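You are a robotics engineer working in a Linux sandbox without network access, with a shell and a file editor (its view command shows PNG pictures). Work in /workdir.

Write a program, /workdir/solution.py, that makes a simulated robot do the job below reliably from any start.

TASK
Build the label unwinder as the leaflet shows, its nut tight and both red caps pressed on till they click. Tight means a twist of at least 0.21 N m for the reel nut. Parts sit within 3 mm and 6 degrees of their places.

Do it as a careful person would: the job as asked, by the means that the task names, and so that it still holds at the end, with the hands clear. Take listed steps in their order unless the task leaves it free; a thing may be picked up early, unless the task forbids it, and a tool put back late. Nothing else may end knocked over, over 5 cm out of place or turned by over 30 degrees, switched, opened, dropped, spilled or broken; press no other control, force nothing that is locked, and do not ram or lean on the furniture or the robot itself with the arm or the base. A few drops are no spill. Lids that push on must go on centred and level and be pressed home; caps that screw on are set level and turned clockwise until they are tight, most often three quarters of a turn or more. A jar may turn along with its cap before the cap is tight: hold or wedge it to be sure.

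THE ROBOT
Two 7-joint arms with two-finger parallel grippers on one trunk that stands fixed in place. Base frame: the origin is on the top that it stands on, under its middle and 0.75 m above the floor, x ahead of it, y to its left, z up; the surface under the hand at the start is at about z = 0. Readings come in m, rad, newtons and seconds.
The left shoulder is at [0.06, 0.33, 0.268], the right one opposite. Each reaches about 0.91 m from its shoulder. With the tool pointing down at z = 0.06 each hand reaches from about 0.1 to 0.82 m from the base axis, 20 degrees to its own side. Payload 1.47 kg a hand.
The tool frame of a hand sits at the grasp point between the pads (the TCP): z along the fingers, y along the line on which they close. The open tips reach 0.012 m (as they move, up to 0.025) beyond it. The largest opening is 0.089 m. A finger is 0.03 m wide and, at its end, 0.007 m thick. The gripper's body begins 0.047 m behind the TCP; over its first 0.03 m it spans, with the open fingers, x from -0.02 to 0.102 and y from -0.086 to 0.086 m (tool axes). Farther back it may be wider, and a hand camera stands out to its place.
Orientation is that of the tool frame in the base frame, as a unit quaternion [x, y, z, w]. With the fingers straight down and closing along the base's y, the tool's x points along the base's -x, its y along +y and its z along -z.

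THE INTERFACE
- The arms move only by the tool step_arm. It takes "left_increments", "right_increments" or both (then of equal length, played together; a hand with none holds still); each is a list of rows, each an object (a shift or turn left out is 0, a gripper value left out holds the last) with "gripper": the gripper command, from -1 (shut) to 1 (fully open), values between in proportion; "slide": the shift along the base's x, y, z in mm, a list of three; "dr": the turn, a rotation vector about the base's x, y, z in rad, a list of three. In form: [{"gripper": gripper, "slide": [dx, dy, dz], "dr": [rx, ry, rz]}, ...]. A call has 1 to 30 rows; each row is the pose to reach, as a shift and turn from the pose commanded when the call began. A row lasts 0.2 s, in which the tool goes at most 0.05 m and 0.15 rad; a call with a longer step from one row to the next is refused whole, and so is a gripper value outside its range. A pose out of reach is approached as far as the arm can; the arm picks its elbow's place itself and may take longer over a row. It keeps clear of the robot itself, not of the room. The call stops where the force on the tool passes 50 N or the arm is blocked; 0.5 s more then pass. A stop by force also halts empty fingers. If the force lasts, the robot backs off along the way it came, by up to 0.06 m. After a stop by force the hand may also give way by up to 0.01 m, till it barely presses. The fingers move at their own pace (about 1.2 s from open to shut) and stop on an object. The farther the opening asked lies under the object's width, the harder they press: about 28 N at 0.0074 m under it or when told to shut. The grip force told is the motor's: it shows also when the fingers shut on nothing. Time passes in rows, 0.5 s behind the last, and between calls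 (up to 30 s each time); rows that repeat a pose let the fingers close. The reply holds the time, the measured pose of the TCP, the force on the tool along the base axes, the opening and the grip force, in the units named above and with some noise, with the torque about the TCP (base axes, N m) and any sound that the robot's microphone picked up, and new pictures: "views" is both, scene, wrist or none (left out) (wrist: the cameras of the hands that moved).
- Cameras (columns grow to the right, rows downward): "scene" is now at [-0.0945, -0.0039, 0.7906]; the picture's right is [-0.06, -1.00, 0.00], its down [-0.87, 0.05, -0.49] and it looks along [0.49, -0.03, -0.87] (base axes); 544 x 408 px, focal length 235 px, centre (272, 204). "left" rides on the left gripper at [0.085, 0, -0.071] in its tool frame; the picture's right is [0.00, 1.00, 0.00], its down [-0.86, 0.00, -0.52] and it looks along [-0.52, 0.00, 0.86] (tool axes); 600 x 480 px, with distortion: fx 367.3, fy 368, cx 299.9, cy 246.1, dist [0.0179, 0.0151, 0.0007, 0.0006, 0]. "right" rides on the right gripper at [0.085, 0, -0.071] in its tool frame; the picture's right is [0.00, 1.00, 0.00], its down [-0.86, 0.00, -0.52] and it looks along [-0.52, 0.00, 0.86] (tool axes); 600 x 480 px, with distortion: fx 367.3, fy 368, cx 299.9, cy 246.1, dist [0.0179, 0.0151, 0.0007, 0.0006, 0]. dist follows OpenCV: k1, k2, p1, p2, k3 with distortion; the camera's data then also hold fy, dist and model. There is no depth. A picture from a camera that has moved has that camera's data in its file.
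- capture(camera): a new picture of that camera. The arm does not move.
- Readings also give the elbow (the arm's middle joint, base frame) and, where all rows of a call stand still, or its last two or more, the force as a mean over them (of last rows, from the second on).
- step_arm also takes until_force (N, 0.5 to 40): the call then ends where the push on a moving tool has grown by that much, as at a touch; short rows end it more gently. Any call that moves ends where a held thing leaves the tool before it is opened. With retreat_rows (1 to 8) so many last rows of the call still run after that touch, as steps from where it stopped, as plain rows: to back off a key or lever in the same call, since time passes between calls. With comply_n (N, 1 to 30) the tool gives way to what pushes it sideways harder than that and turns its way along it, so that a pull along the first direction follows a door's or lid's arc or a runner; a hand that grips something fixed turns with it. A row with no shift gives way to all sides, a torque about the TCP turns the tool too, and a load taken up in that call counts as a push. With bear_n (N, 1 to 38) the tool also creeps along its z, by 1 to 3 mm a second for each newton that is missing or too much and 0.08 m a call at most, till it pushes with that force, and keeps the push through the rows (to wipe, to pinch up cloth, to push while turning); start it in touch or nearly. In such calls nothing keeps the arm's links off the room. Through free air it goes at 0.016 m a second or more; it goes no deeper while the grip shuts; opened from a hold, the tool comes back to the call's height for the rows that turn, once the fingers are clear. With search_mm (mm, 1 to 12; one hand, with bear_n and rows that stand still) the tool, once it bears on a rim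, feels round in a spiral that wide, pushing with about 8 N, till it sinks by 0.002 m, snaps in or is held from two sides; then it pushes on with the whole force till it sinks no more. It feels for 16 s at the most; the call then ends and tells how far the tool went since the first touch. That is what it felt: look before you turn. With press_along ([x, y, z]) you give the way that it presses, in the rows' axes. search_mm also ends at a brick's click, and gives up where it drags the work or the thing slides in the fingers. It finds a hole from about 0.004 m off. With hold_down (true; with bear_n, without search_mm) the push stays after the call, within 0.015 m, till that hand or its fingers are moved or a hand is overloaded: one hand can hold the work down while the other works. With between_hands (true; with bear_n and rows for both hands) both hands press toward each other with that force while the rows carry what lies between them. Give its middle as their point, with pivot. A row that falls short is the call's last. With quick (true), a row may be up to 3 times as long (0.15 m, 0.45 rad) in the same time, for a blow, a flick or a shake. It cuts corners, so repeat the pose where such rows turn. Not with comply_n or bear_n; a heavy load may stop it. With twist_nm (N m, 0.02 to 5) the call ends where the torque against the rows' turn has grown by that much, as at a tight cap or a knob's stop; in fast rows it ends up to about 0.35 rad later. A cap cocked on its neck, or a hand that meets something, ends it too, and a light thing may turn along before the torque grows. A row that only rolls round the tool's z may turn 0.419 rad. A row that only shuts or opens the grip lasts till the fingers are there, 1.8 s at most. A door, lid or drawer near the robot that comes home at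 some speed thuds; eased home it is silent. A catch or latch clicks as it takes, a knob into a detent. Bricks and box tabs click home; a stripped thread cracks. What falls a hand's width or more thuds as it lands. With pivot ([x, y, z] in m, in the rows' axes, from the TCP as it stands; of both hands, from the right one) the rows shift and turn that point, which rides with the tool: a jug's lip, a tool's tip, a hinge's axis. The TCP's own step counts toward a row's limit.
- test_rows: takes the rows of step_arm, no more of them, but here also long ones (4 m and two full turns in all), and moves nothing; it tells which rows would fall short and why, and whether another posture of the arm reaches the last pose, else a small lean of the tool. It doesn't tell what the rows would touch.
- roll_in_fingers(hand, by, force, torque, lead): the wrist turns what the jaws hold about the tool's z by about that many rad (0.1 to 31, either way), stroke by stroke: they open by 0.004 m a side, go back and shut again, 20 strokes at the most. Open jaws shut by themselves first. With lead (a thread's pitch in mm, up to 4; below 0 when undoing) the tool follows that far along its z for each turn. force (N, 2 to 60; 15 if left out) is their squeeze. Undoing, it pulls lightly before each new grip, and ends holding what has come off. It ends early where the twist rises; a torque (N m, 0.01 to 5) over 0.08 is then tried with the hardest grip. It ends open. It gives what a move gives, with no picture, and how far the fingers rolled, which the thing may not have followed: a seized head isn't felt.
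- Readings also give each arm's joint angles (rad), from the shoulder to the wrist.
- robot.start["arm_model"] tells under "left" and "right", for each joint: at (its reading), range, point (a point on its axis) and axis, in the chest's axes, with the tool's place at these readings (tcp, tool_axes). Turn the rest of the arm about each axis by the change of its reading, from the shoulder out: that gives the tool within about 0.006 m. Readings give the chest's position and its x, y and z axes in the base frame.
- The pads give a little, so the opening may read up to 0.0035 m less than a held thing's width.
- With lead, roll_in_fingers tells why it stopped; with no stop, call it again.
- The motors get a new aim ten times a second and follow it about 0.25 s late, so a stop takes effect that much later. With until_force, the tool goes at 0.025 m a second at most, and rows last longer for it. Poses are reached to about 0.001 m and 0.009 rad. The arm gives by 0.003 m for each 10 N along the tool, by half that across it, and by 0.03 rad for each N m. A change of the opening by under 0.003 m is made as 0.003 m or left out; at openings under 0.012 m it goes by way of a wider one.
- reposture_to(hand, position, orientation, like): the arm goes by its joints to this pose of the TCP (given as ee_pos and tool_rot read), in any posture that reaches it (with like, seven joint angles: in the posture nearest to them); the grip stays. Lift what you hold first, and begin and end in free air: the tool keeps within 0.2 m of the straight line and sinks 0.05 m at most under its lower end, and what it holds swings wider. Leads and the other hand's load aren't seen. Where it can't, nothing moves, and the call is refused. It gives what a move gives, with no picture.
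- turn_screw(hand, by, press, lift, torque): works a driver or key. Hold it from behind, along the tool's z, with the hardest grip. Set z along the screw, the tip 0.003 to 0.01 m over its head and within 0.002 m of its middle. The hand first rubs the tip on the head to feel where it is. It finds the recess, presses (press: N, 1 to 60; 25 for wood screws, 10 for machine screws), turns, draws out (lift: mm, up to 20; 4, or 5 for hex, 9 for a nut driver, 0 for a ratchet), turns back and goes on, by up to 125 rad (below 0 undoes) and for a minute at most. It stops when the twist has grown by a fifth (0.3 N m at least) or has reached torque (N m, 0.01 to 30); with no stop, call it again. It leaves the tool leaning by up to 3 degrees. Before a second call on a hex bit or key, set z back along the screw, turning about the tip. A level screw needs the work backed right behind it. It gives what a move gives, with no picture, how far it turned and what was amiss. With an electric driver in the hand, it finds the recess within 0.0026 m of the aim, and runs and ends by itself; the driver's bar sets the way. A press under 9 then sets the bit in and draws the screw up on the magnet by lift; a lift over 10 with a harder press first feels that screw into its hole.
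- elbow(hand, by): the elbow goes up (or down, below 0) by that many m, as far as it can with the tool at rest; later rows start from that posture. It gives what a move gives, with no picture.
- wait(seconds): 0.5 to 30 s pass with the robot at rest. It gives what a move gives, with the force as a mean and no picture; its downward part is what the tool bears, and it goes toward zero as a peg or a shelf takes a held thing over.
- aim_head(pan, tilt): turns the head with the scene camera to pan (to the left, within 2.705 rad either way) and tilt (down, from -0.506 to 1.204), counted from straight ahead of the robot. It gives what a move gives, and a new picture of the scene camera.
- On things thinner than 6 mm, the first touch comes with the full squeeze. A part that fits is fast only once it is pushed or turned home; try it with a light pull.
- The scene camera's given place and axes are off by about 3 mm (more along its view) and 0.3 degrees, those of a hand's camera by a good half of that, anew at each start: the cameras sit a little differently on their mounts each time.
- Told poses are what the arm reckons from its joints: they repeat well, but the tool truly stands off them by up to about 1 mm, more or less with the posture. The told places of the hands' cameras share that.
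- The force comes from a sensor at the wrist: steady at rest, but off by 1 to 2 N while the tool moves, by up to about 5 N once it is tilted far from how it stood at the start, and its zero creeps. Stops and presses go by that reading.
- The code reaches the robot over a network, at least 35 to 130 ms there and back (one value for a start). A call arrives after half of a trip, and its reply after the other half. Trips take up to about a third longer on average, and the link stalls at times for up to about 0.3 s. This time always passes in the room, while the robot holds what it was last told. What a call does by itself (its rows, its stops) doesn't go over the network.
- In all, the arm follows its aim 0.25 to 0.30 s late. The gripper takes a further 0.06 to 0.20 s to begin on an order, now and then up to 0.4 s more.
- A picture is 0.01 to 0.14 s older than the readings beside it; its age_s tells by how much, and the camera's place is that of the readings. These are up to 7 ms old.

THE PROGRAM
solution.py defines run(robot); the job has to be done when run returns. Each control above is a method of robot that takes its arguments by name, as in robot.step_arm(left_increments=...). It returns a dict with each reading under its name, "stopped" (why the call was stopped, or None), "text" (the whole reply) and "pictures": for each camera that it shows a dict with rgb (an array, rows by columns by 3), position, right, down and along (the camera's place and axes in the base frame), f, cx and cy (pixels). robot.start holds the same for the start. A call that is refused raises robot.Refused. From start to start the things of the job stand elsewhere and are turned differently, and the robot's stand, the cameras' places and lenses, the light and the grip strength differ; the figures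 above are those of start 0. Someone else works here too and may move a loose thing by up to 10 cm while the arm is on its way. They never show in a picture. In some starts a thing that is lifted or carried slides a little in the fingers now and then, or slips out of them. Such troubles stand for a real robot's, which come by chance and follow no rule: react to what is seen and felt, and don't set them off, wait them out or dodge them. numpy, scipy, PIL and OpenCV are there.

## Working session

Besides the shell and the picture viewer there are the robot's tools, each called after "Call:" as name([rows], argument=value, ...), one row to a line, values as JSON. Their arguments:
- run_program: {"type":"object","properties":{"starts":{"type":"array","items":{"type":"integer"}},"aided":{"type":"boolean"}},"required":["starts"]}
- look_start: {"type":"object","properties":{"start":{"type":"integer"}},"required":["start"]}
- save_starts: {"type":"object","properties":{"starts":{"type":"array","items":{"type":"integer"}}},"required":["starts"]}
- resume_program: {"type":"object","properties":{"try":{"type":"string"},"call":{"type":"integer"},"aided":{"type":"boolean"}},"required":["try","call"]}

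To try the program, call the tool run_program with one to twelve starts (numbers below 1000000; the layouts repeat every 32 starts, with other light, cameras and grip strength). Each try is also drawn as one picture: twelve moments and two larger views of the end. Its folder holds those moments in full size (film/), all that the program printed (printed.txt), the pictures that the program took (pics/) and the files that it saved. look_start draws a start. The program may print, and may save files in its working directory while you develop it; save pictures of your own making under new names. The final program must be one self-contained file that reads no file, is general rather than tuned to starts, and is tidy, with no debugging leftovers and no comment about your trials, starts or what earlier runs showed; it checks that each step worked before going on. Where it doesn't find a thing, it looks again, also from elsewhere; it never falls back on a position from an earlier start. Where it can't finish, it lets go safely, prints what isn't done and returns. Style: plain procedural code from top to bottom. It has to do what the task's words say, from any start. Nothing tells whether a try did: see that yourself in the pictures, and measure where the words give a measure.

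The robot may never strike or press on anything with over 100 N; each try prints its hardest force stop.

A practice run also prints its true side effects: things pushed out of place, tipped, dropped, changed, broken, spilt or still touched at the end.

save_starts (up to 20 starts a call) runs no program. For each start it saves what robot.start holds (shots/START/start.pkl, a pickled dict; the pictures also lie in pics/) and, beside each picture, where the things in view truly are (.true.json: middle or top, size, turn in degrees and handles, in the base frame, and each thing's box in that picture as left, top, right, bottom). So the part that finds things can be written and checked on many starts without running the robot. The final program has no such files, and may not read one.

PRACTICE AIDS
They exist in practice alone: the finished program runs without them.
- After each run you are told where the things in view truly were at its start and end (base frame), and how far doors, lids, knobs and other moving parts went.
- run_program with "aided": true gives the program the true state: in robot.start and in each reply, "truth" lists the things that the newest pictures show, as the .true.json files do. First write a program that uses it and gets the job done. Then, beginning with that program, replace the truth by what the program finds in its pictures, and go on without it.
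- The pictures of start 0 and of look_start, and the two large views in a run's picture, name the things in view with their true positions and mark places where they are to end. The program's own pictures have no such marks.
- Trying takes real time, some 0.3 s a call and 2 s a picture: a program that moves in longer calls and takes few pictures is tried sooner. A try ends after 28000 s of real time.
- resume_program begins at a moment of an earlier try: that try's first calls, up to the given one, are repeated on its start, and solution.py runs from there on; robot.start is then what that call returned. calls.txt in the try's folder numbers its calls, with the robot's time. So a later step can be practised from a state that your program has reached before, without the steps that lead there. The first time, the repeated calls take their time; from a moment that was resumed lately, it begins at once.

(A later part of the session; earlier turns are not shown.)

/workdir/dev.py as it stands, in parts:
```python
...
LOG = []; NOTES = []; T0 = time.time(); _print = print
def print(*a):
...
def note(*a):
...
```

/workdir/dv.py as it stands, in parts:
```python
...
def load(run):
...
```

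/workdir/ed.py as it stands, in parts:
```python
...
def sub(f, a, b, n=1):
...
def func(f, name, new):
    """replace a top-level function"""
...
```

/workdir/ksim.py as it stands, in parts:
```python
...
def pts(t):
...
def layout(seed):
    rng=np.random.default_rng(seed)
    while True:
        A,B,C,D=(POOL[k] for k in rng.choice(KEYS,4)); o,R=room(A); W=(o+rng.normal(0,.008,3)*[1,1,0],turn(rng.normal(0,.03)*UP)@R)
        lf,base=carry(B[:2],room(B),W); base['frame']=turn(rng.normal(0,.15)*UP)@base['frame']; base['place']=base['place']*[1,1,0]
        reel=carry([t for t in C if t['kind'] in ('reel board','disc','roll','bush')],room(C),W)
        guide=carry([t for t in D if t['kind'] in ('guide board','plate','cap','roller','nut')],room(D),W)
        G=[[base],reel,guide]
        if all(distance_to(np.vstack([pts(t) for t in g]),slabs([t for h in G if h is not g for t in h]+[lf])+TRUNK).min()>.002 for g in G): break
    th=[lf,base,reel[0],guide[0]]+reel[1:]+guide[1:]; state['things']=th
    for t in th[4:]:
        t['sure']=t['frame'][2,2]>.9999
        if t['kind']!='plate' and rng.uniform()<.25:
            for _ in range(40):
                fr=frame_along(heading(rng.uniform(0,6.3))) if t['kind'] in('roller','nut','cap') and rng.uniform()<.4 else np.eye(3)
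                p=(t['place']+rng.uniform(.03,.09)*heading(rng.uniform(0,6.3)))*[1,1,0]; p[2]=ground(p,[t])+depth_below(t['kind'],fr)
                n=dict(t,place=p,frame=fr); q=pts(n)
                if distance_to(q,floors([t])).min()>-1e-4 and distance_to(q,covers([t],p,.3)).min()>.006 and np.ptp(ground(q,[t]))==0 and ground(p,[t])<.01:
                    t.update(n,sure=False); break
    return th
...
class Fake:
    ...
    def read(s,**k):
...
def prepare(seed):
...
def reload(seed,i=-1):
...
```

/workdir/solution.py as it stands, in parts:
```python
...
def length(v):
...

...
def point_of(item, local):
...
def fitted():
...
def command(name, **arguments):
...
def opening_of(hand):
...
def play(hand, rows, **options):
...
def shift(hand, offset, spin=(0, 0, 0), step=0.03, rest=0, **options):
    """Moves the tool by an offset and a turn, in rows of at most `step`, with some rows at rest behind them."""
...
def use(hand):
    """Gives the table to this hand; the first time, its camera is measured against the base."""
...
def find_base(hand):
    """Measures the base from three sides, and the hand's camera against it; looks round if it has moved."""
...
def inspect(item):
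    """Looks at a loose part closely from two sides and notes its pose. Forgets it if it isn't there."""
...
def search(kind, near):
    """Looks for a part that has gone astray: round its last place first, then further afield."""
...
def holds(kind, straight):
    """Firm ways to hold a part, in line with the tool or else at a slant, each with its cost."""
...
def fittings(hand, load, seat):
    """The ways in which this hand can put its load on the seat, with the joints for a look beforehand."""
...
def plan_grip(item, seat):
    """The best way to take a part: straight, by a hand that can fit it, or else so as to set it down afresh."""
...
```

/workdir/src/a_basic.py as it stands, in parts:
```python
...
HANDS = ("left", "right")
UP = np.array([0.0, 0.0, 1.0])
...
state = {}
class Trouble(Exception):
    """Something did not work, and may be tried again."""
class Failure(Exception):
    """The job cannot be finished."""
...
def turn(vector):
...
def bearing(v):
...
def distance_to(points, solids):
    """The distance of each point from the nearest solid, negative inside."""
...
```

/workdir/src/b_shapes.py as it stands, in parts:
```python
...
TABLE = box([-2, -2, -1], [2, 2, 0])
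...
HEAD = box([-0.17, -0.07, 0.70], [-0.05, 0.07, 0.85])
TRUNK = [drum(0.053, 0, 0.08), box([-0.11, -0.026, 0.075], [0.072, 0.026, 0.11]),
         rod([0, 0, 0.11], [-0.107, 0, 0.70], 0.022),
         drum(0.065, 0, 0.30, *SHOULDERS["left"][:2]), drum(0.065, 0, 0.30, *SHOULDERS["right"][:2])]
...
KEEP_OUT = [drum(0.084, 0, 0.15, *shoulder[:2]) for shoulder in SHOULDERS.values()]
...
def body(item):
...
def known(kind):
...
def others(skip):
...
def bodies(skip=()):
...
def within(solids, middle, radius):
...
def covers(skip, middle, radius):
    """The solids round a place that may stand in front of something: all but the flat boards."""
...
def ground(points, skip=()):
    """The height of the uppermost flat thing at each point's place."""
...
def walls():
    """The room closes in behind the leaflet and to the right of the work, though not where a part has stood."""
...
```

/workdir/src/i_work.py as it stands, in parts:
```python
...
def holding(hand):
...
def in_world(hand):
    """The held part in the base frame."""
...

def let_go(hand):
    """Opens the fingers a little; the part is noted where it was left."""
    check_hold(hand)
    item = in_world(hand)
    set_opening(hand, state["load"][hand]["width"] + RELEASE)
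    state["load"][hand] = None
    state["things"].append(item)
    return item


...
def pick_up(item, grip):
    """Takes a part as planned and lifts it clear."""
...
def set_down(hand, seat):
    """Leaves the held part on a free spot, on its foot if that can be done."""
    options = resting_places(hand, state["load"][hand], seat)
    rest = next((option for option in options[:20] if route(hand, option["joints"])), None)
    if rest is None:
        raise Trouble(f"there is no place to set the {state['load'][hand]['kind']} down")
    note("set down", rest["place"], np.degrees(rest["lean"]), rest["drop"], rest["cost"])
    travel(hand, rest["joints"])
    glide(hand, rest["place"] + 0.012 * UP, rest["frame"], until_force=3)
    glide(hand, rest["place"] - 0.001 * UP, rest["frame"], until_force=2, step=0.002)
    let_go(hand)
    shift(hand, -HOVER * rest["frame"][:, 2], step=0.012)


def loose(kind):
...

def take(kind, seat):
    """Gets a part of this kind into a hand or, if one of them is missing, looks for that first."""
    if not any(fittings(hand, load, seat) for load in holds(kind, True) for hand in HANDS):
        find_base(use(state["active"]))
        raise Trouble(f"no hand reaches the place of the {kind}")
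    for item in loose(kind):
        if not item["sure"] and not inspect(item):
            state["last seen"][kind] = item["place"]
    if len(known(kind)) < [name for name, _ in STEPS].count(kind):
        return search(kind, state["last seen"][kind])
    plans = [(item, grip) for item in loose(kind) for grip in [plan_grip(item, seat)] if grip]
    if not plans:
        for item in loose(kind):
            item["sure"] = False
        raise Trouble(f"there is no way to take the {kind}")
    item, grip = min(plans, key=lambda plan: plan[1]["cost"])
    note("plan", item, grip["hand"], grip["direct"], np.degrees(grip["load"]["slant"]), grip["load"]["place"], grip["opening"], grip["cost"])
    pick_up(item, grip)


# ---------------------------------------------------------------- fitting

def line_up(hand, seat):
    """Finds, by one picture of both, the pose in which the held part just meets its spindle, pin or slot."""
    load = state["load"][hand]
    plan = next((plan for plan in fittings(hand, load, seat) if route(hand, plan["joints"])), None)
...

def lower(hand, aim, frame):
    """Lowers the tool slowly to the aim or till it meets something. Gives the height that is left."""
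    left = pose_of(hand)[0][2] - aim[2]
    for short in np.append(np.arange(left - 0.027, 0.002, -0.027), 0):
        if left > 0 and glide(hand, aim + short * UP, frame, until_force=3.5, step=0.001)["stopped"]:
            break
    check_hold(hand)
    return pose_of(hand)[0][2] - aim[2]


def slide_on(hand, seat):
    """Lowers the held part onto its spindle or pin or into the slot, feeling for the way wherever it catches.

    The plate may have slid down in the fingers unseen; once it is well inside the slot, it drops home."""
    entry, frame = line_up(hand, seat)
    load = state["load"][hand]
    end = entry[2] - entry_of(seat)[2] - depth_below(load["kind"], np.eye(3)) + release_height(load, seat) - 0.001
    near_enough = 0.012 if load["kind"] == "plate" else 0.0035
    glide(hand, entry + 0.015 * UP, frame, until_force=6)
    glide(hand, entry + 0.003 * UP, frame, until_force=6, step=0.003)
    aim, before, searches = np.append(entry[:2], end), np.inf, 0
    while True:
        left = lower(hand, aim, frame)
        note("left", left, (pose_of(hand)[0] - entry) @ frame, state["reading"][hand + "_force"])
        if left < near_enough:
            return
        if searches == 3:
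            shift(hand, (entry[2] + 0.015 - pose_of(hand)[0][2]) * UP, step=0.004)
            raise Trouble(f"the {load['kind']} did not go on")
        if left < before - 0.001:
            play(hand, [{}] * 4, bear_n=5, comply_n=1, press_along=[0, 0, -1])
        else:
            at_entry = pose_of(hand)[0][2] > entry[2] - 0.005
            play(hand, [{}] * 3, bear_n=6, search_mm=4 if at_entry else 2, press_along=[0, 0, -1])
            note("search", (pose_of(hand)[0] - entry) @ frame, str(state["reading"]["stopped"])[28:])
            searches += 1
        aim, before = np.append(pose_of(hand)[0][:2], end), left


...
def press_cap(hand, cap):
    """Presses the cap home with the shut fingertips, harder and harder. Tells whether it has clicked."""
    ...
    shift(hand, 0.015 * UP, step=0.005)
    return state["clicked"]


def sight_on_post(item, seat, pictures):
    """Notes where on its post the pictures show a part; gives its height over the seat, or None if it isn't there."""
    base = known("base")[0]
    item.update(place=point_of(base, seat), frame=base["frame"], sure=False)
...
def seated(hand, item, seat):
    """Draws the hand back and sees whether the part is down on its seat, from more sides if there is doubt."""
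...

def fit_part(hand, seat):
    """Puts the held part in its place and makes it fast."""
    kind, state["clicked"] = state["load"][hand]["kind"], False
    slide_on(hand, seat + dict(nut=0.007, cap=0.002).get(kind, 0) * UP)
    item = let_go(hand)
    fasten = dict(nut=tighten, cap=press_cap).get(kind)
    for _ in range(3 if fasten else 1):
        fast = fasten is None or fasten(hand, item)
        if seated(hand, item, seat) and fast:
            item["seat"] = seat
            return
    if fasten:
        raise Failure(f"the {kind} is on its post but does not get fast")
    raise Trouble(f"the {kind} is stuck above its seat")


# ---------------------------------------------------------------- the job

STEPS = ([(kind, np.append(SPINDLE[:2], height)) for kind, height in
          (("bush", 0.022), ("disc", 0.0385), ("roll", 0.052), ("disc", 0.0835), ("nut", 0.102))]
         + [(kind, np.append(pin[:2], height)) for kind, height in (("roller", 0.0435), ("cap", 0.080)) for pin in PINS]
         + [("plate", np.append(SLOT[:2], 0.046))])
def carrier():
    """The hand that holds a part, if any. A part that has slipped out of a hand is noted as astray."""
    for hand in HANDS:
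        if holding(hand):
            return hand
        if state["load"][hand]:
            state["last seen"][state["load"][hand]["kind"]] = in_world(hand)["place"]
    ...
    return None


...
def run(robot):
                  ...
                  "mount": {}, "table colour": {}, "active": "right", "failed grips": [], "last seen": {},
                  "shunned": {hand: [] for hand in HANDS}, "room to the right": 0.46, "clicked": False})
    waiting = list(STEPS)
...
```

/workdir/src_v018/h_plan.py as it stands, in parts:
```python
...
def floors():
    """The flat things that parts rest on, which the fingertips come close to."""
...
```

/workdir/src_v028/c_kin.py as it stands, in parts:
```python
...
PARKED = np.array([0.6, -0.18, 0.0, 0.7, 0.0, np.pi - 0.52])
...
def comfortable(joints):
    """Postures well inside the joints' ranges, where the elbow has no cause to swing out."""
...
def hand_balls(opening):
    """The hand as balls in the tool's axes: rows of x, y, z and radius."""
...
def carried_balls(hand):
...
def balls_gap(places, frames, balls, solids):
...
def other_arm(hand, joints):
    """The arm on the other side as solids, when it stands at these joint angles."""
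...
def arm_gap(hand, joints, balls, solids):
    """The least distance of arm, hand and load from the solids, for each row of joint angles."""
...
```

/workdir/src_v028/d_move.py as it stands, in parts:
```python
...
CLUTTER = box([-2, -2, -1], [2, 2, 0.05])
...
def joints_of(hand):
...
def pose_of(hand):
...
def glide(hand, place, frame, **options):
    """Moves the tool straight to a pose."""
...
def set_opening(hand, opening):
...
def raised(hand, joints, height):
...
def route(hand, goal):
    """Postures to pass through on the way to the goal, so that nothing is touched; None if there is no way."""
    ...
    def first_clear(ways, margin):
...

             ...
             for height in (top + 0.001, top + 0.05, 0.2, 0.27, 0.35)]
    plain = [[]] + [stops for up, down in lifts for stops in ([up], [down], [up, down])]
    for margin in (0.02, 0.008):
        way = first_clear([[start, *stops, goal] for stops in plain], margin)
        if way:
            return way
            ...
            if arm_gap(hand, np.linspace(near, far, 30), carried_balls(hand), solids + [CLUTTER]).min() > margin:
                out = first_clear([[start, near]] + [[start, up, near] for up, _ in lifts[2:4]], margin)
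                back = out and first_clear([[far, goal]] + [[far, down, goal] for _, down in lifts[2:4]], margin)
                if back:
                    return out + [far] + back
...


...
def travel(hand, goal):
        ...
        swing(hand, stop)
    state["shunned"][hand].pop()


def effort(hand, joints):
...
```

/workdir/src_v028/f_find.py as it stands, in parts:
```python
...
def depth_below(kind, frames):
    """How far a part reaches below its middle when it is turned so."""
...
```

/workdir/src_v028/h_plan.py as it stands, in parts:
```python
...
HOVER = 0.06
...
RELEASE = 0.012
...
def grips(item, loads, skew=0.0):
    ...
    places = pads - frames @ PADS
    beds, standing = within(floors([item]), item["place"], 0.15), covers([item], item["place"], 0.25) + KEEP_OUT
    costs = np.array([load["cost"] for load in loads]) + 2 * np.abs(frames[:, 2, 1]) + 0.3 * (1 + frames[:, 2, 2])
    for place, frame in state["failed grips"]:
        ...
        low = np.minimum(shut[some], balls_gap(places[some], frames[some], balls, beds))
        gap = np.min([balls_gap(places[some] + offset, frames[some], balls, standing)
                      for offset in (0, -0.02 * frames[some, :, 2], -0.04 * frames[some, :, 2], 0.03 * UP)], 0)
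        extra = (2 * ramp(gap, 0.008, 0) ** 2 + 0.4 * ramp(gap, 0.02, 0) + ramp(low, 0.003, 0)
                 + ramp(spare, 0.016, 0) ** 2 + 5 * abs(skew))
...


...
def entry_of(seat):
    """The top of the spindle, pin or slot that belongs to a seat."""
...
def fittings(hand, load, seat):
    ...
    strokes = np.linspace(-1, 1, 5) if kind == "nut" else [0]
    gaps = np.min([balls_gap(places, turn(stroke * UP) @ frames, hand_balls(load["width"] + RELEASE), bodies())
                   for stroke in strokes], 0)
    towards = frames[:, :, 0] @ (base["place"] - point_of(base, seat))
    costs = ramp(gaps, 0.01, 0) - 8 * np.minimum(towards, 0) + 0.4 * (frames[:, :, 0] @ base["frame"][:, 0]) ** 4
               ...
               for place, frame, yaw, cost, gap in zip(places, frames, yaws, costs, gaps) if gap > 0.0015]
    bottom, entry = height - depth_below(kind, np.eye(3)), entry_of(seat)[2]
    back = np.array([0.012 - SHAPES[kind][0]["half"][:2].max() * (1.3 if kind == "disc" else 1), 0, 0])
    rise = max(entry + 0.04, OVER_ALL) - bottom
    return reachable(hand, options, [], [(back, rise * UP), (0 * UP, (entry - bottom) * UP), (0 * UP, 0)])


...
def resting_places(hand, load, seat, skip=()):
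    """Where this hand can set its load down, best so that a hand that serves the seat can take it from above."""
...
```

```bash
cd /workdir && export OMP_NUM_THREADS=1 OPENBLAS_NUM_THREADS=1 && cat ed.py && cp -r src src_v030 && cat > q2.py <<'E'
exec(open('ksim.py').read().split("if __name__")[0])
for seed,kind in ((22,'bush'),(39,'cap'),(124,'bush'),(138,'nut'),(140,'bush')):
    reload(seed)
    lf=known('leaflet')[0]
    _print('seed',seed,'leaflet',lf['place'],np.degrees(bearing(lf['frame'][:,0])))
    for t in loose(kind):
        _print('  ',kind,t['place'],t['frame'][:,2],'local',(t['place']-lf['place'])@lf['frame'])
        for o in others([t]):
            d=distance_to(pts(t),body(o)).min()
            if d<.03: _print('      near',o['kind'],o['place'],o['frame'][:,2],round(d,4))
        _print('      trunk',distance_to(pts(t),TRUNK).min().round(4),'keepout',distance_to(pts(t),KEEP_OUT).min().round(4),'wall',distance_to(pts(t),walls()).min().round(4))
E
python3 q2.py
```

```text
import re
def sub(f, a, b, n=1):
    f='/workdir/src/'+f
    s=open(f).read()
    assert s.count(a)>=1, (f,a)
    assert n is None or s.count(a)==n, (f,a,s.count(a))
    open(f,'w').write(s.replace(a,b))
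def func(f, name, new):
    """replace a top-level function"""
    f='/workdir/src/'+f
    s=open(f).read()
    m=re.search(r'^(@functools.cache\n)?def '+name+r'\(.*?(?=\n\n\n|\n*\Z)', s, re.S|re.M)
    assert m,(f,name)
    new=new.strip('\n')
    if new: open(f,'w').write(s[:m.start()]+new+s[m.end():])
    else: open(f,'w').write(s[:m.start()].rstrip('\n')+s[m.end():] if m.start() else s[m.end():])
seed 22 leaflet [ 0.402 -0.042  0.001] -52.819157053863236
   bush [-0.001  0.114  0.012] [-0.367  0.167  0.915] local [-0.368 -0.226  0.01 ]
      near reel board [0.155 0.075 0.   ] [0. 0. 1.] 0.0026
      trunk 0.0443 keepout 0.1241 wall 0.3795
seed 39 leaflet [0.425 0.004 0.002] -88.80737586031347
   cap [ 0.186 -0.361  0.007] [-0.999  0.006  0.049] local [ 0.36  -0.247  0.005]
      near guide board [ 0.292 -0.273  0.   ] [0. 0. 1.] 0.0239
      trunk 0.0569 keepout 0.0379 wall 0.1983
seed 124 leaflet [0.393 0.105 0.001] -89.92921373731691
   bush [0.135 0.289 0.006] [0. 0. 1.] local [-0.185 -0.258  0.005]
      near reel board [0.264 0.346 0.   ] [0. 0. 1.] 0.0205
      trunk 0.0045 keepout -0.012 wall 0.4123
seed 138 leaflet [ 0.385 -0.059  0.   ] -90.0636507535322
   nut [ 0.157 -0.37   0.012] [-0.859 -0.51   0.038] local [ 0.311 -0.229  0.012]
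      near guide board [ 0.245 -0.29   0.   ] [0. 0. 1.] 0.0055
      trunk 0.0238 keepout 0.0048 wall 0.1848
seed 140 leaflet [ 0.387 -0.003  0.001] -93.7890205954602
   bush [0.067 0.232 0.006] [0. 0. 1.] local [-0.214 -0.335  0.005]
      trunk 0.0169 keepout -0.0021 wall 0.4891
```

```bash
cd /workdir && export OMP_NUM_THREADS=1 OPENBLAS_NUM_THREADS=1 && cat > q3.py <<'E'
exec(open('ksim.py').read().split("if __name__")[0])
class Stop(Exception): pass
def set_down(hand,seat):
    q=joints_of(hand); _print('q',q,comfortable(q),pose_of(hand))
    B=carried_balls(hand)
    for n,S in (('table',[TABLE]),('bodies',bodies()),('walls',walls()),('trunk',TRUNK),('keep',KEEP_OUT),('head',[HEAD]),('other',other_arm(hand,np.append(PARKED,0)))):
        _print(n,arm_gap(hand,q,B,S),[arm_gap(hand,raised(hand,q,h),B,S)[0].round(3) for h in (.1,.15,.2,.27,.35)])
    for h in (.1,.15,.2,.27,.35): _print(raised(hand,q,h),comfortable(raised(hand,q,h)))
    o=resting_places(hand,state['load'][hand],seat); _print(len(o)); 
    for x in o[:3]: _print(x['joints'],x['place'],x['lean'])
    raise Stop
prepare(22)
try: run(Fake())
except Stop: pass
E
python3 q3.py
```

```text
q [ 2.552 -0.318 -0.064  2.895 -0.759  1.132  2.606] True (array([-0.008,  0.117,  0.091]), array([[ 0.658, -0.413,  0.63 ],
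       [-0.298, -0.911, -0.286],
       [ 0.692, -0.   , -0.722]]))
table [0.06] [np.float64(0.068), np.float64(0.118), np.float64(0.168), np.float64(0.238), np.float64(0.318)]
bodies [0.055] [np.float64(0.063), np.float64(0.112), np.float64(0.162), np.float64(0.231), np.float64(0.285)]
walls [0.076] [np.float64(0.065), np.float64(0.017), np.float64(-0.014), np.float64(-0.035), np.float64(-0.037)]
trunk [0.033] [np.float64(0.035), np.float64(0.059), np.float64(0.055), np.float64(0.05), np.float64(0.047)]
keep [0.07] [np.float64(0.07), np.float64(0.077), np.float64(0.106), np.float64(0.15), np.float64(0.209)]
head [0.229] [np.float64(0.234), np.float64(0.255), np.float64(0.251), np.float64(0.205), np.float64(0.153)]
other [0.295] [np.float64(0.294), np.float64(0.291), np.float64(0.289), np.float64(0.287), np.float64(0.293)]
[ 2.557 -0.353 -0.062  2.892 -0.744  1.164  2.581] True
[ 2.575 -0.523 -0.042  2.851 -0.674  1.34   2.458] True
[ 2.581 -0.636 -0.017  2.777 -0.632  1.499  2.355] True
[ 2.59  -0.715  0.004  2.631 -0.612  1.692  2.239] True
[ 2.588 -0.724  0.026  2.422 -0.619  1.876  2.12 ] True
192
[ 1.027  0.155  0.     2.311 -0.22   0.773  2.24 ] [ 0.302 -0.021  0.029] 0.17453292519943295
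[ 1.026  0.115  0.     2.384 -0.288  0.659  1.779] [ 0.304 -0.023  0.029] 0.17453292519943295
[ 1.01   0.186  0.     2.255 -0.123  0.852  2.669] [ 0.3   -0.021  0.029] 0.17453292519943295
```

```bash
cd /workdir && export OMP_NUM_THREADS=1 OPENBLAS_NUM_THREADS=1 && pkill -f ksim.py; python3 - <<'E'
from ed import *
sub('d_move.py','''    plain = [[]] + [stops for up, down in lifts for stops in ([up], [down], [up, down])]
''','''    plain = [[]] + [stops for up, down in lifts for stops in ([up], [down], [up, down])]
    exits = [[]] + [[up] for up, _ in lifts[2:4]] + [state["way back"][hand]]
    entries = [[]] + [[down] for _, down in lifts[2:4]]
''')
sub('d_move.py','''                out = first_clear([[start, near]] + [[start, up, near] for up, _ in lifts[2:4]], margin)
                back = out and first_clear([[far, goal]] + [[far, down, goal] for _, down in lifts[2:4]], margin)
''','''                out = first_clear([[start, *stops, near] for stops in exits], margin)
                back = out and first_clear([[far, *stops, goal] for stops in entries], margin)
''')
sub('d_move.py','''    state["shunned"][hand].pop()
''','''    state["shunned"][hand].pop()
    state["way back"][hand] = way[::-1]
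''')
sub('i_work.py','''                  "shunned": {hand: [] for hand in HANDS}, "room to the right": 0.46, "clicked": False})''','''                  "shunned": {hand: [] for hand in HANDS}, "way back": {hand: [] for hand in HANDS},
                  "room to the right": 0.46, "clicked": False})''')
sub('h_plan.py','''    beds, standing = within(floors([item]), item["place"], 0.15), covers([item], item["place"], 0.25) + KEEP_OUT
''','''    beds = within(floors([item]), item["place"], 0.15)
    standing = covers([item], item["place"], 0.25) + KEEP_OUT + walls()
''')
E
time python3 ksim.py 22,12, | cut -c1-400 & time python3 ksim.py 32,102,119,137,21, | cut -c1-400; wait
```

```text
32 ok 27s 235 regrasps 3 |bush:r*55 |bush:r |disc:r |roll:r*20 |roll:r |disc:l |nut:l*-55 |nut:r |roller:r |roller:l |cap:l |plate:l !trunk-0.014 !trunk-0.012 <The unwinder is built.>
102 ok 50s 226 regrasps 2 |bush:r*-35 !trunk-0.009 |bush:r |disc:r |roll:r |disc:r |nut:r*-55 |nut:r |roller:l |roller:r |cap:l |cap:r |plate:r <The unwinder is built.>
119 ok 32s 252 regrasps 3 |bush:r*-20 !trunk-0.003 |bush:l |disc:l |roll:l*-20 |roll:l |disc:r |nut:r |roller:r |roller:r*135 |roller:r |cap:r |plate:r <The unwinder is built.>
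137 ok 27s 238 regrasps 3 |bush:r*-35 !trunk-0.009 |bush:l |disc:l |roll:r |disc:r |nut:r*-20 |nut:r |roller:r |roller:r*55 |roller:r |cap:r |plate:r <The unwinder is built.>
21 ok 11s 198 regrasps 1 
Still running in the background as job /tmp/bash_jobs.1000/acc99007c911 (pid 6133).
real	2m28.162s
user	2m23.213s
sys	0m3.251s
```

```bash
cd /workdir && export OMP_NUM_THREADS=1 OPENBLAS_NUM_THREADS=1 && pkill -f ksim.py; cat > q3.py <<'E'
exec(open('ksim.py').read().split("if __name__")[0])
class Stop(Exception): pass
def set_down(hand,seat):
    q=joints_of(hand); _print('q',q)
    B=carried_balls(hand)
    W=[q]+state['way back'][hand]
    for a,b in zip(W,W[1:]):
        P=np.linspace(a,b,12); _print(b)
        for n,S in (('clutter',[CLUTTER]),('bodies',bodies()),('walls',walls()),('trunk',TRUNK)): _print('   ',n,arm_gap(hand,P,B,S))
    raise Stop
_tr=travel
def travel(hand,goal):
    _print('travel',hand,joints_of(hand),'->',route(hand,goal)); _tr(hand,goal)
prepare(22)
try: run(Fake())
except Stop: pass
E
timeout 300 python3 q3.py
```

```text
travel right [ 0.6   -0.18   0.     0.7    0.     2.622  0.   ] -> [array([ 0.603, -0.588,  0.   ,  2.628, -0.   ,  1.102,  0.08 ])]
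travel right [ 0.603 -0.588  0.     2.628 -0.     1.102  0.08 ] -> [array([ 0.665, -0.667,  0.   ,  2.677, -0.   ,  1.132, -1.691])]
travel right [ 0.665 -0.667  0.     2.677 -0.     1.132 -1.691] -> [array([ 0.553, -0.679,  0.   ,  2.684, -0.   ,  1.137,  1.862])]
travel right [ 0.553 -0.679  0.     2.684 -0.     1.137  1.862] -> [array([-0.054, -0.288,  0.   ,  2.299, -0.   ,  1.13 ,  2.302])]
travel right [-0.054 -0.288  0.     2.299 -0.     1.13   2.302] -> [array([-0.039, -0.171,  0.   ,  2.187, -0.   ,  1.125,  0.484])]
travel right [-0.039 -0.171  0.     2.187 -0.     1.125  0.484] -> [array([ 1.622, -0.006,  0.003,  1.857, -0.211,  1.433, -0.949]), array([ 1.619,  0.024,  0.   ,  2.001, -0.22 ,  1.26 , -0.916])]
travel right [ 1.619  0.024  0.     2.001 -0.22   1.26  -0.916] -> [array([ 0.9  , -0.45 ,  0.   ,  2.45 ,  0.   ,  1.142, -1.585]), array([ 0.9  , -0.45 ,  0.   ,  2.45 ,  0.   ,  1.142, -1.585]), array([ 1.556, -0.556,  0.   ,  2.606, -0.218,  0.922, -2.254])]
travel right [ 1.556 -0.556  0.     2.606 -0.218  0.922 -2.254] -> [array([ 0.9  , -0.2  ,  0.   ,  2.45 ,  0.   ,  0.892, -2.162]), array([ 0.9  , -0.2  ,  0.   ,  2.45 ,  0.   ,  0.892, -2.162]), array([ 1.568,  0.182,  0.   ,  2.226,  0.33 ,  0.828, -2.071])]
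travel right [ 1.568  0.182  0.     2.226  0.33   0.828 -2.071] -> [array([ 0.9  , -0.2  ,  0.   ,  2.45 ,  0.   ,  0.892, -0.503]), array([ 0.9  , -0.2  ,  0.   ,  2.45 ,  0.   ,  0.892, -0.503]), array([1.563, 0.185, 0.   , 2.224, 0.329, 0.828, 1.066])]
travel right [1.563 0.185 0.    2.224 0.329 0.828 1.066] -> [array([1.563, 0.185, 0.   , 2.224, 0.329, 0.828, 1.066]), array([ 0.9  , -0.2  ,  0.   ,  2.45 ,  0.   ,  0.892, -0.503]), array([ 0.9  , -0.2  ,  0.   ,  2.45 ,  0.   ,  0.892, -0.503]), array([ 0.6  , -0.2  ,  0.   ,  0.7  ,  0.   ,  2.642,  1.066]), array([ 0.6  , -0.2  ,  0.   ,  0.7  ,  0.   ,  2.642,  1.066]), array([ 0.6  , -0.18 ,  0.   ,  0.7  ,  0.   ,  2.622,  1.066])]
travel left [ 0.6   -0.18   0.     0.7    0.     2.622  0.   ] -> [array([1.135, 0.337, 0.   , 1.662, 0.   , 1.142, 0.088])]
travel left [1.135 0.337 0.    1.662 0.    1.142 0.088] -> [array([ 1.167,  0.274,  0.   ,  1.751,  0.   ,  1.117, -1.713])]
travel left [ 1.167  0.274  0.     1.751  0.     1.117 -1.713] -> [array([1.11 , 0.264, 0.   , 1.764, 0.   , 1.113, 1.895])]
travel left [1.11  0.264 0.    1.764 0.    1.113 1.895] -> [array([ 0.7  , -0.2  ,  0.   ,  0.7  ,  0.   ,  2.642,  2.297]), array([ 2.622, -0.2  ,  0.   ,  0.7  ,  0.   ,  2.642,  2.297]), array([ 2.622, -0.167,  0.   ,  2.817, -0.677,  1.109,  2.7  ])]
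q [ 2.552 -0.318 -0.064  2.895 -0.759  1.132  2.606]
[ 2.622 -0.167  0.     2.817 -0.677  1.109  2.7  ]
    clutter [ 0.01   0.008  0.007  0.006  0.004  0.003  0.001 -0.    -0.002 -0.004 -0.005 -0.007]
    bodies [0.055 0.055 0.056 0.057 0.057 0.057 0.057 0.057 0.057 0.057 0.057 0.057]
    walls [0.076 0.08  0.084 0.088 0.092 0.096 0.1   0.104 0.108 0.112 0.116 0.12 ]
    trunk [0.033 0.034 0.035 0.036 0.038 0.039 0.041 0.044 0.046 0.048 0.051 0.054]
[ 2.622 -0.2    0.     0.7    0.     2.642  2.297]
    clutter [-0.007  0.044  0.1    0.161  0.223  0.287  0.349  0.409  0.416  0.416  0.416  0.416]
    bodies [0.057 0.121 0.19  0.256 0.319 0.375 0.375 0.374 0.374 0.373 0.373 0.372]
    walls [0.12  0.119 0.118 0.118 0.117 0.116 0.115 0.114 0.113 0.112 0.111 0.11 ]
    trunk [0.054 0.048 0.06  0.071 0.072 0.071 0.072 0.077 0.092 0.108 0.128 0.161]
[ 0.7   -0.2    0.     0.7    0.     2.642  2.297]
    clutter [0.416 0.416 0.416 0.416 0.416 0.416 0.416 0.416 0.416 0.416 0.416 0.416]
    bodies [0.372 0.373 0.374 0.375 0.376 0.377 0.378 0.378 0.379 0.38  0.381 0.381]
    walls [0.11  0.11  0.111 0.111 0.112 0.112 0.113 0.114 0.115 0.116 0.116 0.105]
    trunk [0.161 0.138 0.126 0.129 0.138 0.143 0.159 0.166 0.166 0.166 0.166 0.166]
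```

```bash
cd /workdir && export OMP_NUM_THREADS=1 OPENBLAS_NUM_THREADS=1 && python3 - <<'E'
from ed import *
sub('d_move.py','''    state["way back"][hand] = way[::-1]
''','''    state["way back"][hand] = way[-2::-1]
''')
sub('h_plan.py','''        gap = np.min([balls_gap(places[some] + offset, frames[some], balls, standing)
                      for offset in (0, -0.02 * frames[some, :, 2], -0.04 * frames[some, :, 2], 0.03 * UP)], 0)
''','''        ways = [-back * frames[some, :, 2] for back in (0, 0.02, 0.04, HOVER)] + [0.03 * UP, HOVER * UP]
        gap = np.min([balls_gap(places[some] + offset, frames[some], balls, standing) for offset in ways], 0)
''')
sub('h_plan.py','''    gaps = np.min([balls_gap(places, turn(stroke * UP) @ frames, hand_balls(load["width"] + RELEASE), bodies())
                   for stroke in strokes], 0)
''','''    bottom, entry = height - depth_below(kind, np.eye(3)), entry_of(seat)[2]
    balls, solids = hand_balls(load["width"] + RELEASE), bodies() + TRUNK
    gaps = np.min([balls_gap(places + rise * UP, turn(stroke * UP) @ frames, balls, solids)
                   for stroke in strokes for rise in (0, entry - bottom)], 0)
''')
sub('h_plan.py','''    bottom, entry = height - depth_below(kind, np.eye(3)), entry_of(seat)[2]
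    back =''','''    back =''')

# slips on the way down
func('i_work.py','let_go','''
def let_go(hand):
    """Opens the fingers a little; the part is noted where it was left."""
    item = in_world(hand)
    set_opening(hand, state["load"][hand]["width"] + RELEASE)
    state["load"][hand] = None
    state["things"].append(item)
    return item
''')
sub('i_work.py','''    glide(hand, rest["place"] - 0.001 * UP, rest["frame"], until_force=2, step=0.002)
''','''    if holding(hand):
        glide(hand, rest["place"] - 0.001 * UP, rest["frame"], until_force=2, step=0.002)
''')
E
(timeout 500 python3 ksim.py 22,12,32, | cut -c1-400) & (timeout 500 python3 ksim.py 102,119,137, | cut -c1-400); wait
```

```text
22 ok 31s 270 regrasps 4 
12 ok 29s 233 regrasps 2 
32 FAIL 41s 241 regrasps 3 |bush:r*55 |bush:r |disc:r |roll:r*20 |roll:r |disc:l |nut:l*-55 |nut:r |roller:r |roller:l |cap:l <no hand reaches the place of the plate.> <Stopped: the plate could not be fitted. Not fitted: plate.>
102 ok 65s 228 regrasps 2 
119 ok 36s 247 regrasps 3 
137 ok 29s 240 regrasps 3 |bush:l*55 !trunk-0.000 |bush:l |disc:l |roll:r |disc:r |nut:r*-20 |nut:r |roller:r |roller:r*55 |roller:r |cap:r |plate:r <The unwinder is built.>
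```

```bash
cd /workdir && export OMP_NUM_THREADS=1 OPENBLAS_NUM_THREADS=1 && python3 - <<'E'
from ed import *
func('i_work.py','lower','''
def lower(hand, aim, frame):
    """Lowers the tool slowly to the aim or till it meets something. Gives the height that is left."""
    left = pose_of(hand)[0][2] - aim[2]
    for short in np.append(np.arange(left - 0.027, 0.002, -0.027), 0):
        if left > 0 and glide(hand, aim + short * UP, frame, until_force=3.5, step=0.001)["stopped"]:
            break
    return pose_of(hand)[0][2] - aim[2]
''')
sub('i_work.py','''    while True:
        left = lower(hand, aim, frame)
''','''    while holding(hand):
        left = lower(hand, aim, frame)
''')
sub('i_work.py','''        if left < near_enough:
''','''        if left < near_enough or not holding(hand):
''')
func('i_work.py','fit_part','''
def fit_part(hand, seat):
    """Puts the held part in its place and makes it fast. One that slips out on the way down is looked for there."""
    kind, state["clicked"] = state["load"][hand]["kind"], False
    slide_on(hand, seat + dict(nut=0.007, cap=0.002).get(kind, 0) * UP)
    slipped = not holding(hand)
    item = let_go(hand)
    fasten = FASTENINGS.get(kind)
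    if fasten and slipped:
        seated(hand, item, seat)
    for _ in range(3 if fasten else 1):
        fast = fasten is None or fasten(hand, item)
        if seated(hand, item, seat) and fast:
            item["seat"] = seat
            return
    if fasten:
        raise Failure(f"the {kind} is on its post but does not get fast")
    raise Trouble(f"the {kind} is stuck above its seat")
''')
E
grep -n "def inject\|^def \|^class " inject.py e3.py e3x.py | head -30; cat inject.py e3.py exp.sh
```

```text
inject.py:5:def rng():
inject.py:8:def truth(kind):
inject.py:11:def fumble(hand, seat):
inject.py:25:def line_up(hand, seat):
e3.py:4:def do_step(kind, seat):
e3x.py:5:def rng():
e3x.py:8:def truth(kind):
e3x.py:11:def fumble(hand, seat):
e3x.py:25:def line_up(hand, seat):
e3x.py:35:def do_step(kind, seat):

# ---- fault injection (dev)
NAMES={'unwinder base':'base','reel disc':'disc','pickup label roll':'roll','brass bush':'bush','guide roller':'roller','peel plate':'plate','reel nut':'nut','pin cap':'cap','reel board':'reel board','guide board':'guide board','unwinder leaflet':'leaflet'}
RNG = {}
def rng():
    if not RNG: RNG[0] = np.random.default_rng(int(abs(LOG[0][2]['left_ee_pos'][0] * 1e4 + LOG[0][2]['right_ee_pos'][1] * 1e6)))
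    return RNG[0]
def truth(kind):
    r = command('capture', camera='scene')
    return [t for t in r.get('truth', []) if NAMES.get(t['name']) == kind]
def fumble(hand, seat):
    load = state['load'][hand]
    plan = fittings(hand, load, seat)
    now, facing = pose_of(hand)
    goal = chain(hand, plan[0]['joints'])[0][0] if plan else now + 0.05 * UP
    end = now + rng().uniform(0.15, 0.9) * (goal - now)
    n = int(length(end - now) / 0.04) + 2
    path = converge(hand, np.tile(joints_of(hand), (8, 1)), np.linspace(now, end, 8), facing, 12)[0]
    if not (comfortable(path).all() and keeps_off(hand, path, obstacles(hand))): end = now + 0.04 * UP; n = 3
    rows = [dict(slide=(1000 * (end - now) * (i + 1) / n).tolist(), gripper=-1 if i < n - 3 else min(1, 2 * (load['width'] + 0.008) / FULL_OPENING - 1)) for i in range(n)]
    play(hand, rows); command('wait', seconds=2); play(hand, [dict(gripper=-1)])
    note('DROP', load['kind'], pose_of(hand)[0], str([(t['centre'], t['tilt'], t['yaw']) for t in truth(load['kind'])]).replace(' ', ''))
_line_up = line_up
DONE = set()
def line_up(hand, seat):
    key = tuple(seat)
    if key not in DONE:
        DONE.add(key)
        if rng().uniform() < CHANCE.get(state['load'][hand]['kind'], 0):
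            fumble(hand, seat); check_hold(hand)
    return _line_up(hand, seat)
CHANCE = dict(bush=.3, disc=.3, roll=.4, nut=.7, roller=.3, cap=.5, plate=1.1)
_do_step = do_step
SKIP = []
def do_step(kind, seat):
    if tuple(seat[:2]) in SKIP: return
    try: _do_step(kind, seat)
    except Failure as f:
        print('Stopped: FAILURE', f); SKIP.append(tuple(seat[:2]))
        if carrier(): set_down(carrier(), seat)
#!/bin/sh
cd /workdir; cat src/[a-y]_*.py dev.py resume.py $1 > solution.py; python3 -m py_compile solution.py
```

```bash
cd /workdir && export OMP_NUM_THREADS=1 OPENBLAS_NUM_THREADS=1 && python3 - <<'E'
from ed import *
func('i_work.py','take','''
def take(kind, seat):
    """Gets a part of this kind into a hand or, if one of them is missing, looks for that first.

    A part that has fallen close to the seat goes first; one that has fallen right onto it may stay there."""
    if not any(fittings(hand, load, seat) for load in holds(kind, True) for hand in HANDS):
        find_base(use(state["active"]))
        raise Trouble(f"no hand reaches the place of the {kind}")
    home = point_of(known("base")[0], seat)
    for item in loose(kind):
        if not item["sure"] and not inspect(item):
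            state["last seen"][kind] = item["place"]
        elif length(item["place"] - home) < 0.003 and item["frame"][2, 2] > 0.99 and kind not in FASTENINGS:
            return item.update(seat=seat)
    if len(known(kind)) < [name for name, _ in STEPS].count(kind):
        return search(kind, state["last seen"][kind])
    plans = [(item, grip) for item in loose(kind) for grip in [plan_grip(item, seat)] if grip]
    if not plans:
        for item in loose(kind):
            item["sure"] = False
        raise Trouble(f"there is no way to take the {kind}")
    item, grip = min(plans, key=lambda plan: (min(length((plan[0]["place"] - home)[:2]), 0.1), plan[1]["cost"]))
    note("plan", item, grip["hand"], grip["direct"], np.degrees(grip["load"]["slant"]), grip["load"]["place"], grip["opening"], grip["cost"])
    pick_up(item, grip)
''')
sub('i_work.py','''    return state["clicked"]

''','''    return state["clicked"]


FASTENINGS = dict(nut=tighten, cap=press_cap)

''')
func('i_work.py','do_step','''
def do_step(kind, seat):
    """Takes a part and fits it. One that is held badly is set down first and gripped anew."""
    mishaps = 0
    for _ in range(30):
        hand = carrier()
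        try:
            if hand is None:
                take(kind, seat)
            elif state["load"][hand]["tries"] > 0:
                state["load"][hand]["tries"] -= 1
                fit_part(hand, seat)
            else:
                set_down(hand, seat)
        except Trouble as trouble:
            print(f"Trying again: {trouble}.")
            mishaps += 1
        if any(item["seat"] is seat for item in fitted()):
            return
        if mishaps == 9:
            break
    raise Failure(f"the {kind} could not be fitted")
''')
E
cat > e8x.py <<'E'

# ---- fault injection (dev): the part slips out while it is lowered
RNG = {}
def rng():
    if not RNG: RNG[0] = np.random.default_rng(int(abs(LOG[0][2]['left_ee_pos'][0] * 1e4 + LOG[0][2]['right_ee_pos'][1] * 1e6)))
    return RNG[0]
_glide = glide; _slide_on = slide_on; _line_up = line_up
DONE = set(); ARM = {}
def line_up(hand, seat):
    entry, frame = _line_up(hand, seat); key = tuple(seat); kind = state['load'][hand]['kind']
    if key not in DONE and rng().uniform() < .75:
        ARM['z'] = entry[2] + rng().uniform(dict(nut=-.006, cap=-.006, plate=-.012).get(kind, -.025), .006)
        ARM['e'] = entry[2]
    DONE.add(key)
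    return entry, frame
def glide(hand, place, frame, **k):
    if 'z' in ARM and place[2] < ARM['z']:
        r = _glide(hand, np.append(place[:2], ARM.pop('z')), frame, **k)
        set_opening(hand, state['load'][hand]['width'] + 0.006); command('wait', seconds=1)
        kind = state['load'][hand]['kind']
        up = dict(nut=.016, cap=.016, plate=.03).get(kind, 0)
        if up: shift(hand, up * UP)
        r = play(hand, [dict(gripper=-1)])
        note('DROP', kind, pose_of(hand)[0][2] - up - ARM['e'], opening_of(hand))
        return dict(r, stopped='left the tool')
    return _glide(hand, place, frame, **k)
def slide_on(hand, seat):
    try: _slide_on(hand, seat)
    finally: ARM.clear()
E
cat sm.py; cat src/[a-y]_*.py dev.py e8x.py > solution.py; python3 -m py_compile solution.py
python3 - <<'E'
import pickle,numpy as np
POOL,AM=pickle.load(open('pool.pkl','rb'))
print([t['kind'] for t in POOL[0]], POOL[0][5].keys())
for s in (295,297,319):
    S=pickle.load(open(f'runs/030_start{s}/states.pkl','rb'))
    st=[pickle.loads(x[2]) for x in S if x[1]=='plan'][0]
    print(s,[t['kind'] for t in st['things']])
    if len(st['things'])==14: POOL[s%32]=st['things']
pickle.dump((POOL,AM),open('pool2.pkl','wb')); print(len(POOL))
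E
```

```text
# short summary of runs
import sys,glob,re
for d in sorted(glob.glob(f'/workdir/runs/{sys.argv[1]}*')):
    cur=''
    try: lines=open(d+'/notes.txt').readlines()
    except OSError: print(d,'no notes'); continue
    last=''
    for l in lines:
        w=l.split()
        if len(w)<2: continue
        t=w[1]
        if t=='plan':
            m=re.search(r'(left|right) (True|False) (\S+)',l); cur+=f" |{w[0]} {w[2]}:{m[1][0]}"+('' if m[2]=='True' else f'*{float(m[3]):.0f}')
        elif t=='search': cur+='S'
        elif t=='left': cur+='v'
        elif t=='press': cur+='p'
        elif t=='DROP': cur+=' DROP'
        elif t=='push': cur+=f' |{w[0]} PUSH'
        elif t=='confirm': cur+=f"c{float(w[2]):.1f}"
        elif t in('Trying','Stopped:','no') or 'Error' in l or t=='HEARD' and 'snap' not in l:
            s=l.strip().split(' ',1)[1].replace('Trying again: ','')[:60]
            cur+='+' if s==last and cur[-1] in '>+' else f" <{w[0]} {s}>"; last=s
        elif w[0]=='real': cur+=' '+l.strip()
    print(d.split('/')[-1],cur)
['leaflet', 'base', 'reel board', 'guide board', 'plate', 'cap', 'cap', 'roller', 'roller', 'nut', 'disc', 'disc', 'roll', 'bush'] dict_keys(['kind', 'place', 'frame', 'support', 'sure'])
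295 ['leaflet', 'base', 'reel board', 'guide board', 'plate', 'cap', 'cap', 'roller', 'roller', 'nut', 'disc', 'disc', 'roll', 'bush']
297 ['leaflet', 'base', 'reel board', 'guide board', 'plate', 'cap', 'cap', 'roller', 'roller', 'nut', 'disc', 'disc', 'roll', 'bush']
319 ['leaflet', 'base', 'reel board', 'guide board', 'plate', 'cap', 'cap', 'roller', 'roller', 'nut', 'disc', 'disc', 'roll', 'bush']
32
```

```bash
cd /workdir && export OMP_NUM_THREADS=1 OPENBLAS_NUM_THREADS=1 && mv pool2.pkl pool.pkl && python3 - <<'E'
s=open('ksim.py').read()
s=s.replace("    th=[lf,base,reel[0],guide[0]]+reel[1:]+guide[1:]; state['things']=th\n","    th=[lf,base,reel[0],guide[0]]+reel[1:]+guide[1:] if seed<1024 else copy.deepcopy(POOL[seed%32]); state['things']=th\n")
s=s.replace("if t['kind']!='plate' and rng.uniform()<.25:","if t['kind']!='plate' and rng.uniform()<.25 and not 1024<=seed<2048:")
s=s.replace("and ground(p,[t])<.01:","and ground(p,[t])<.01 and distance_to(q,TRUNK).min()>.04:")
open('ksim.py','w').write(s)
E
(nohup sh -c "python3 ksim.py 1024 1040; python3 ksim.py 2048 2112" > ks_a.txt 2>&1 &) ; (nohup sh -c "python3 ksim.py 1040 1056; python3 ksim.py 2112 2176" > ks_b.txt 2>&1 &)
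```

```text
(no output)
```

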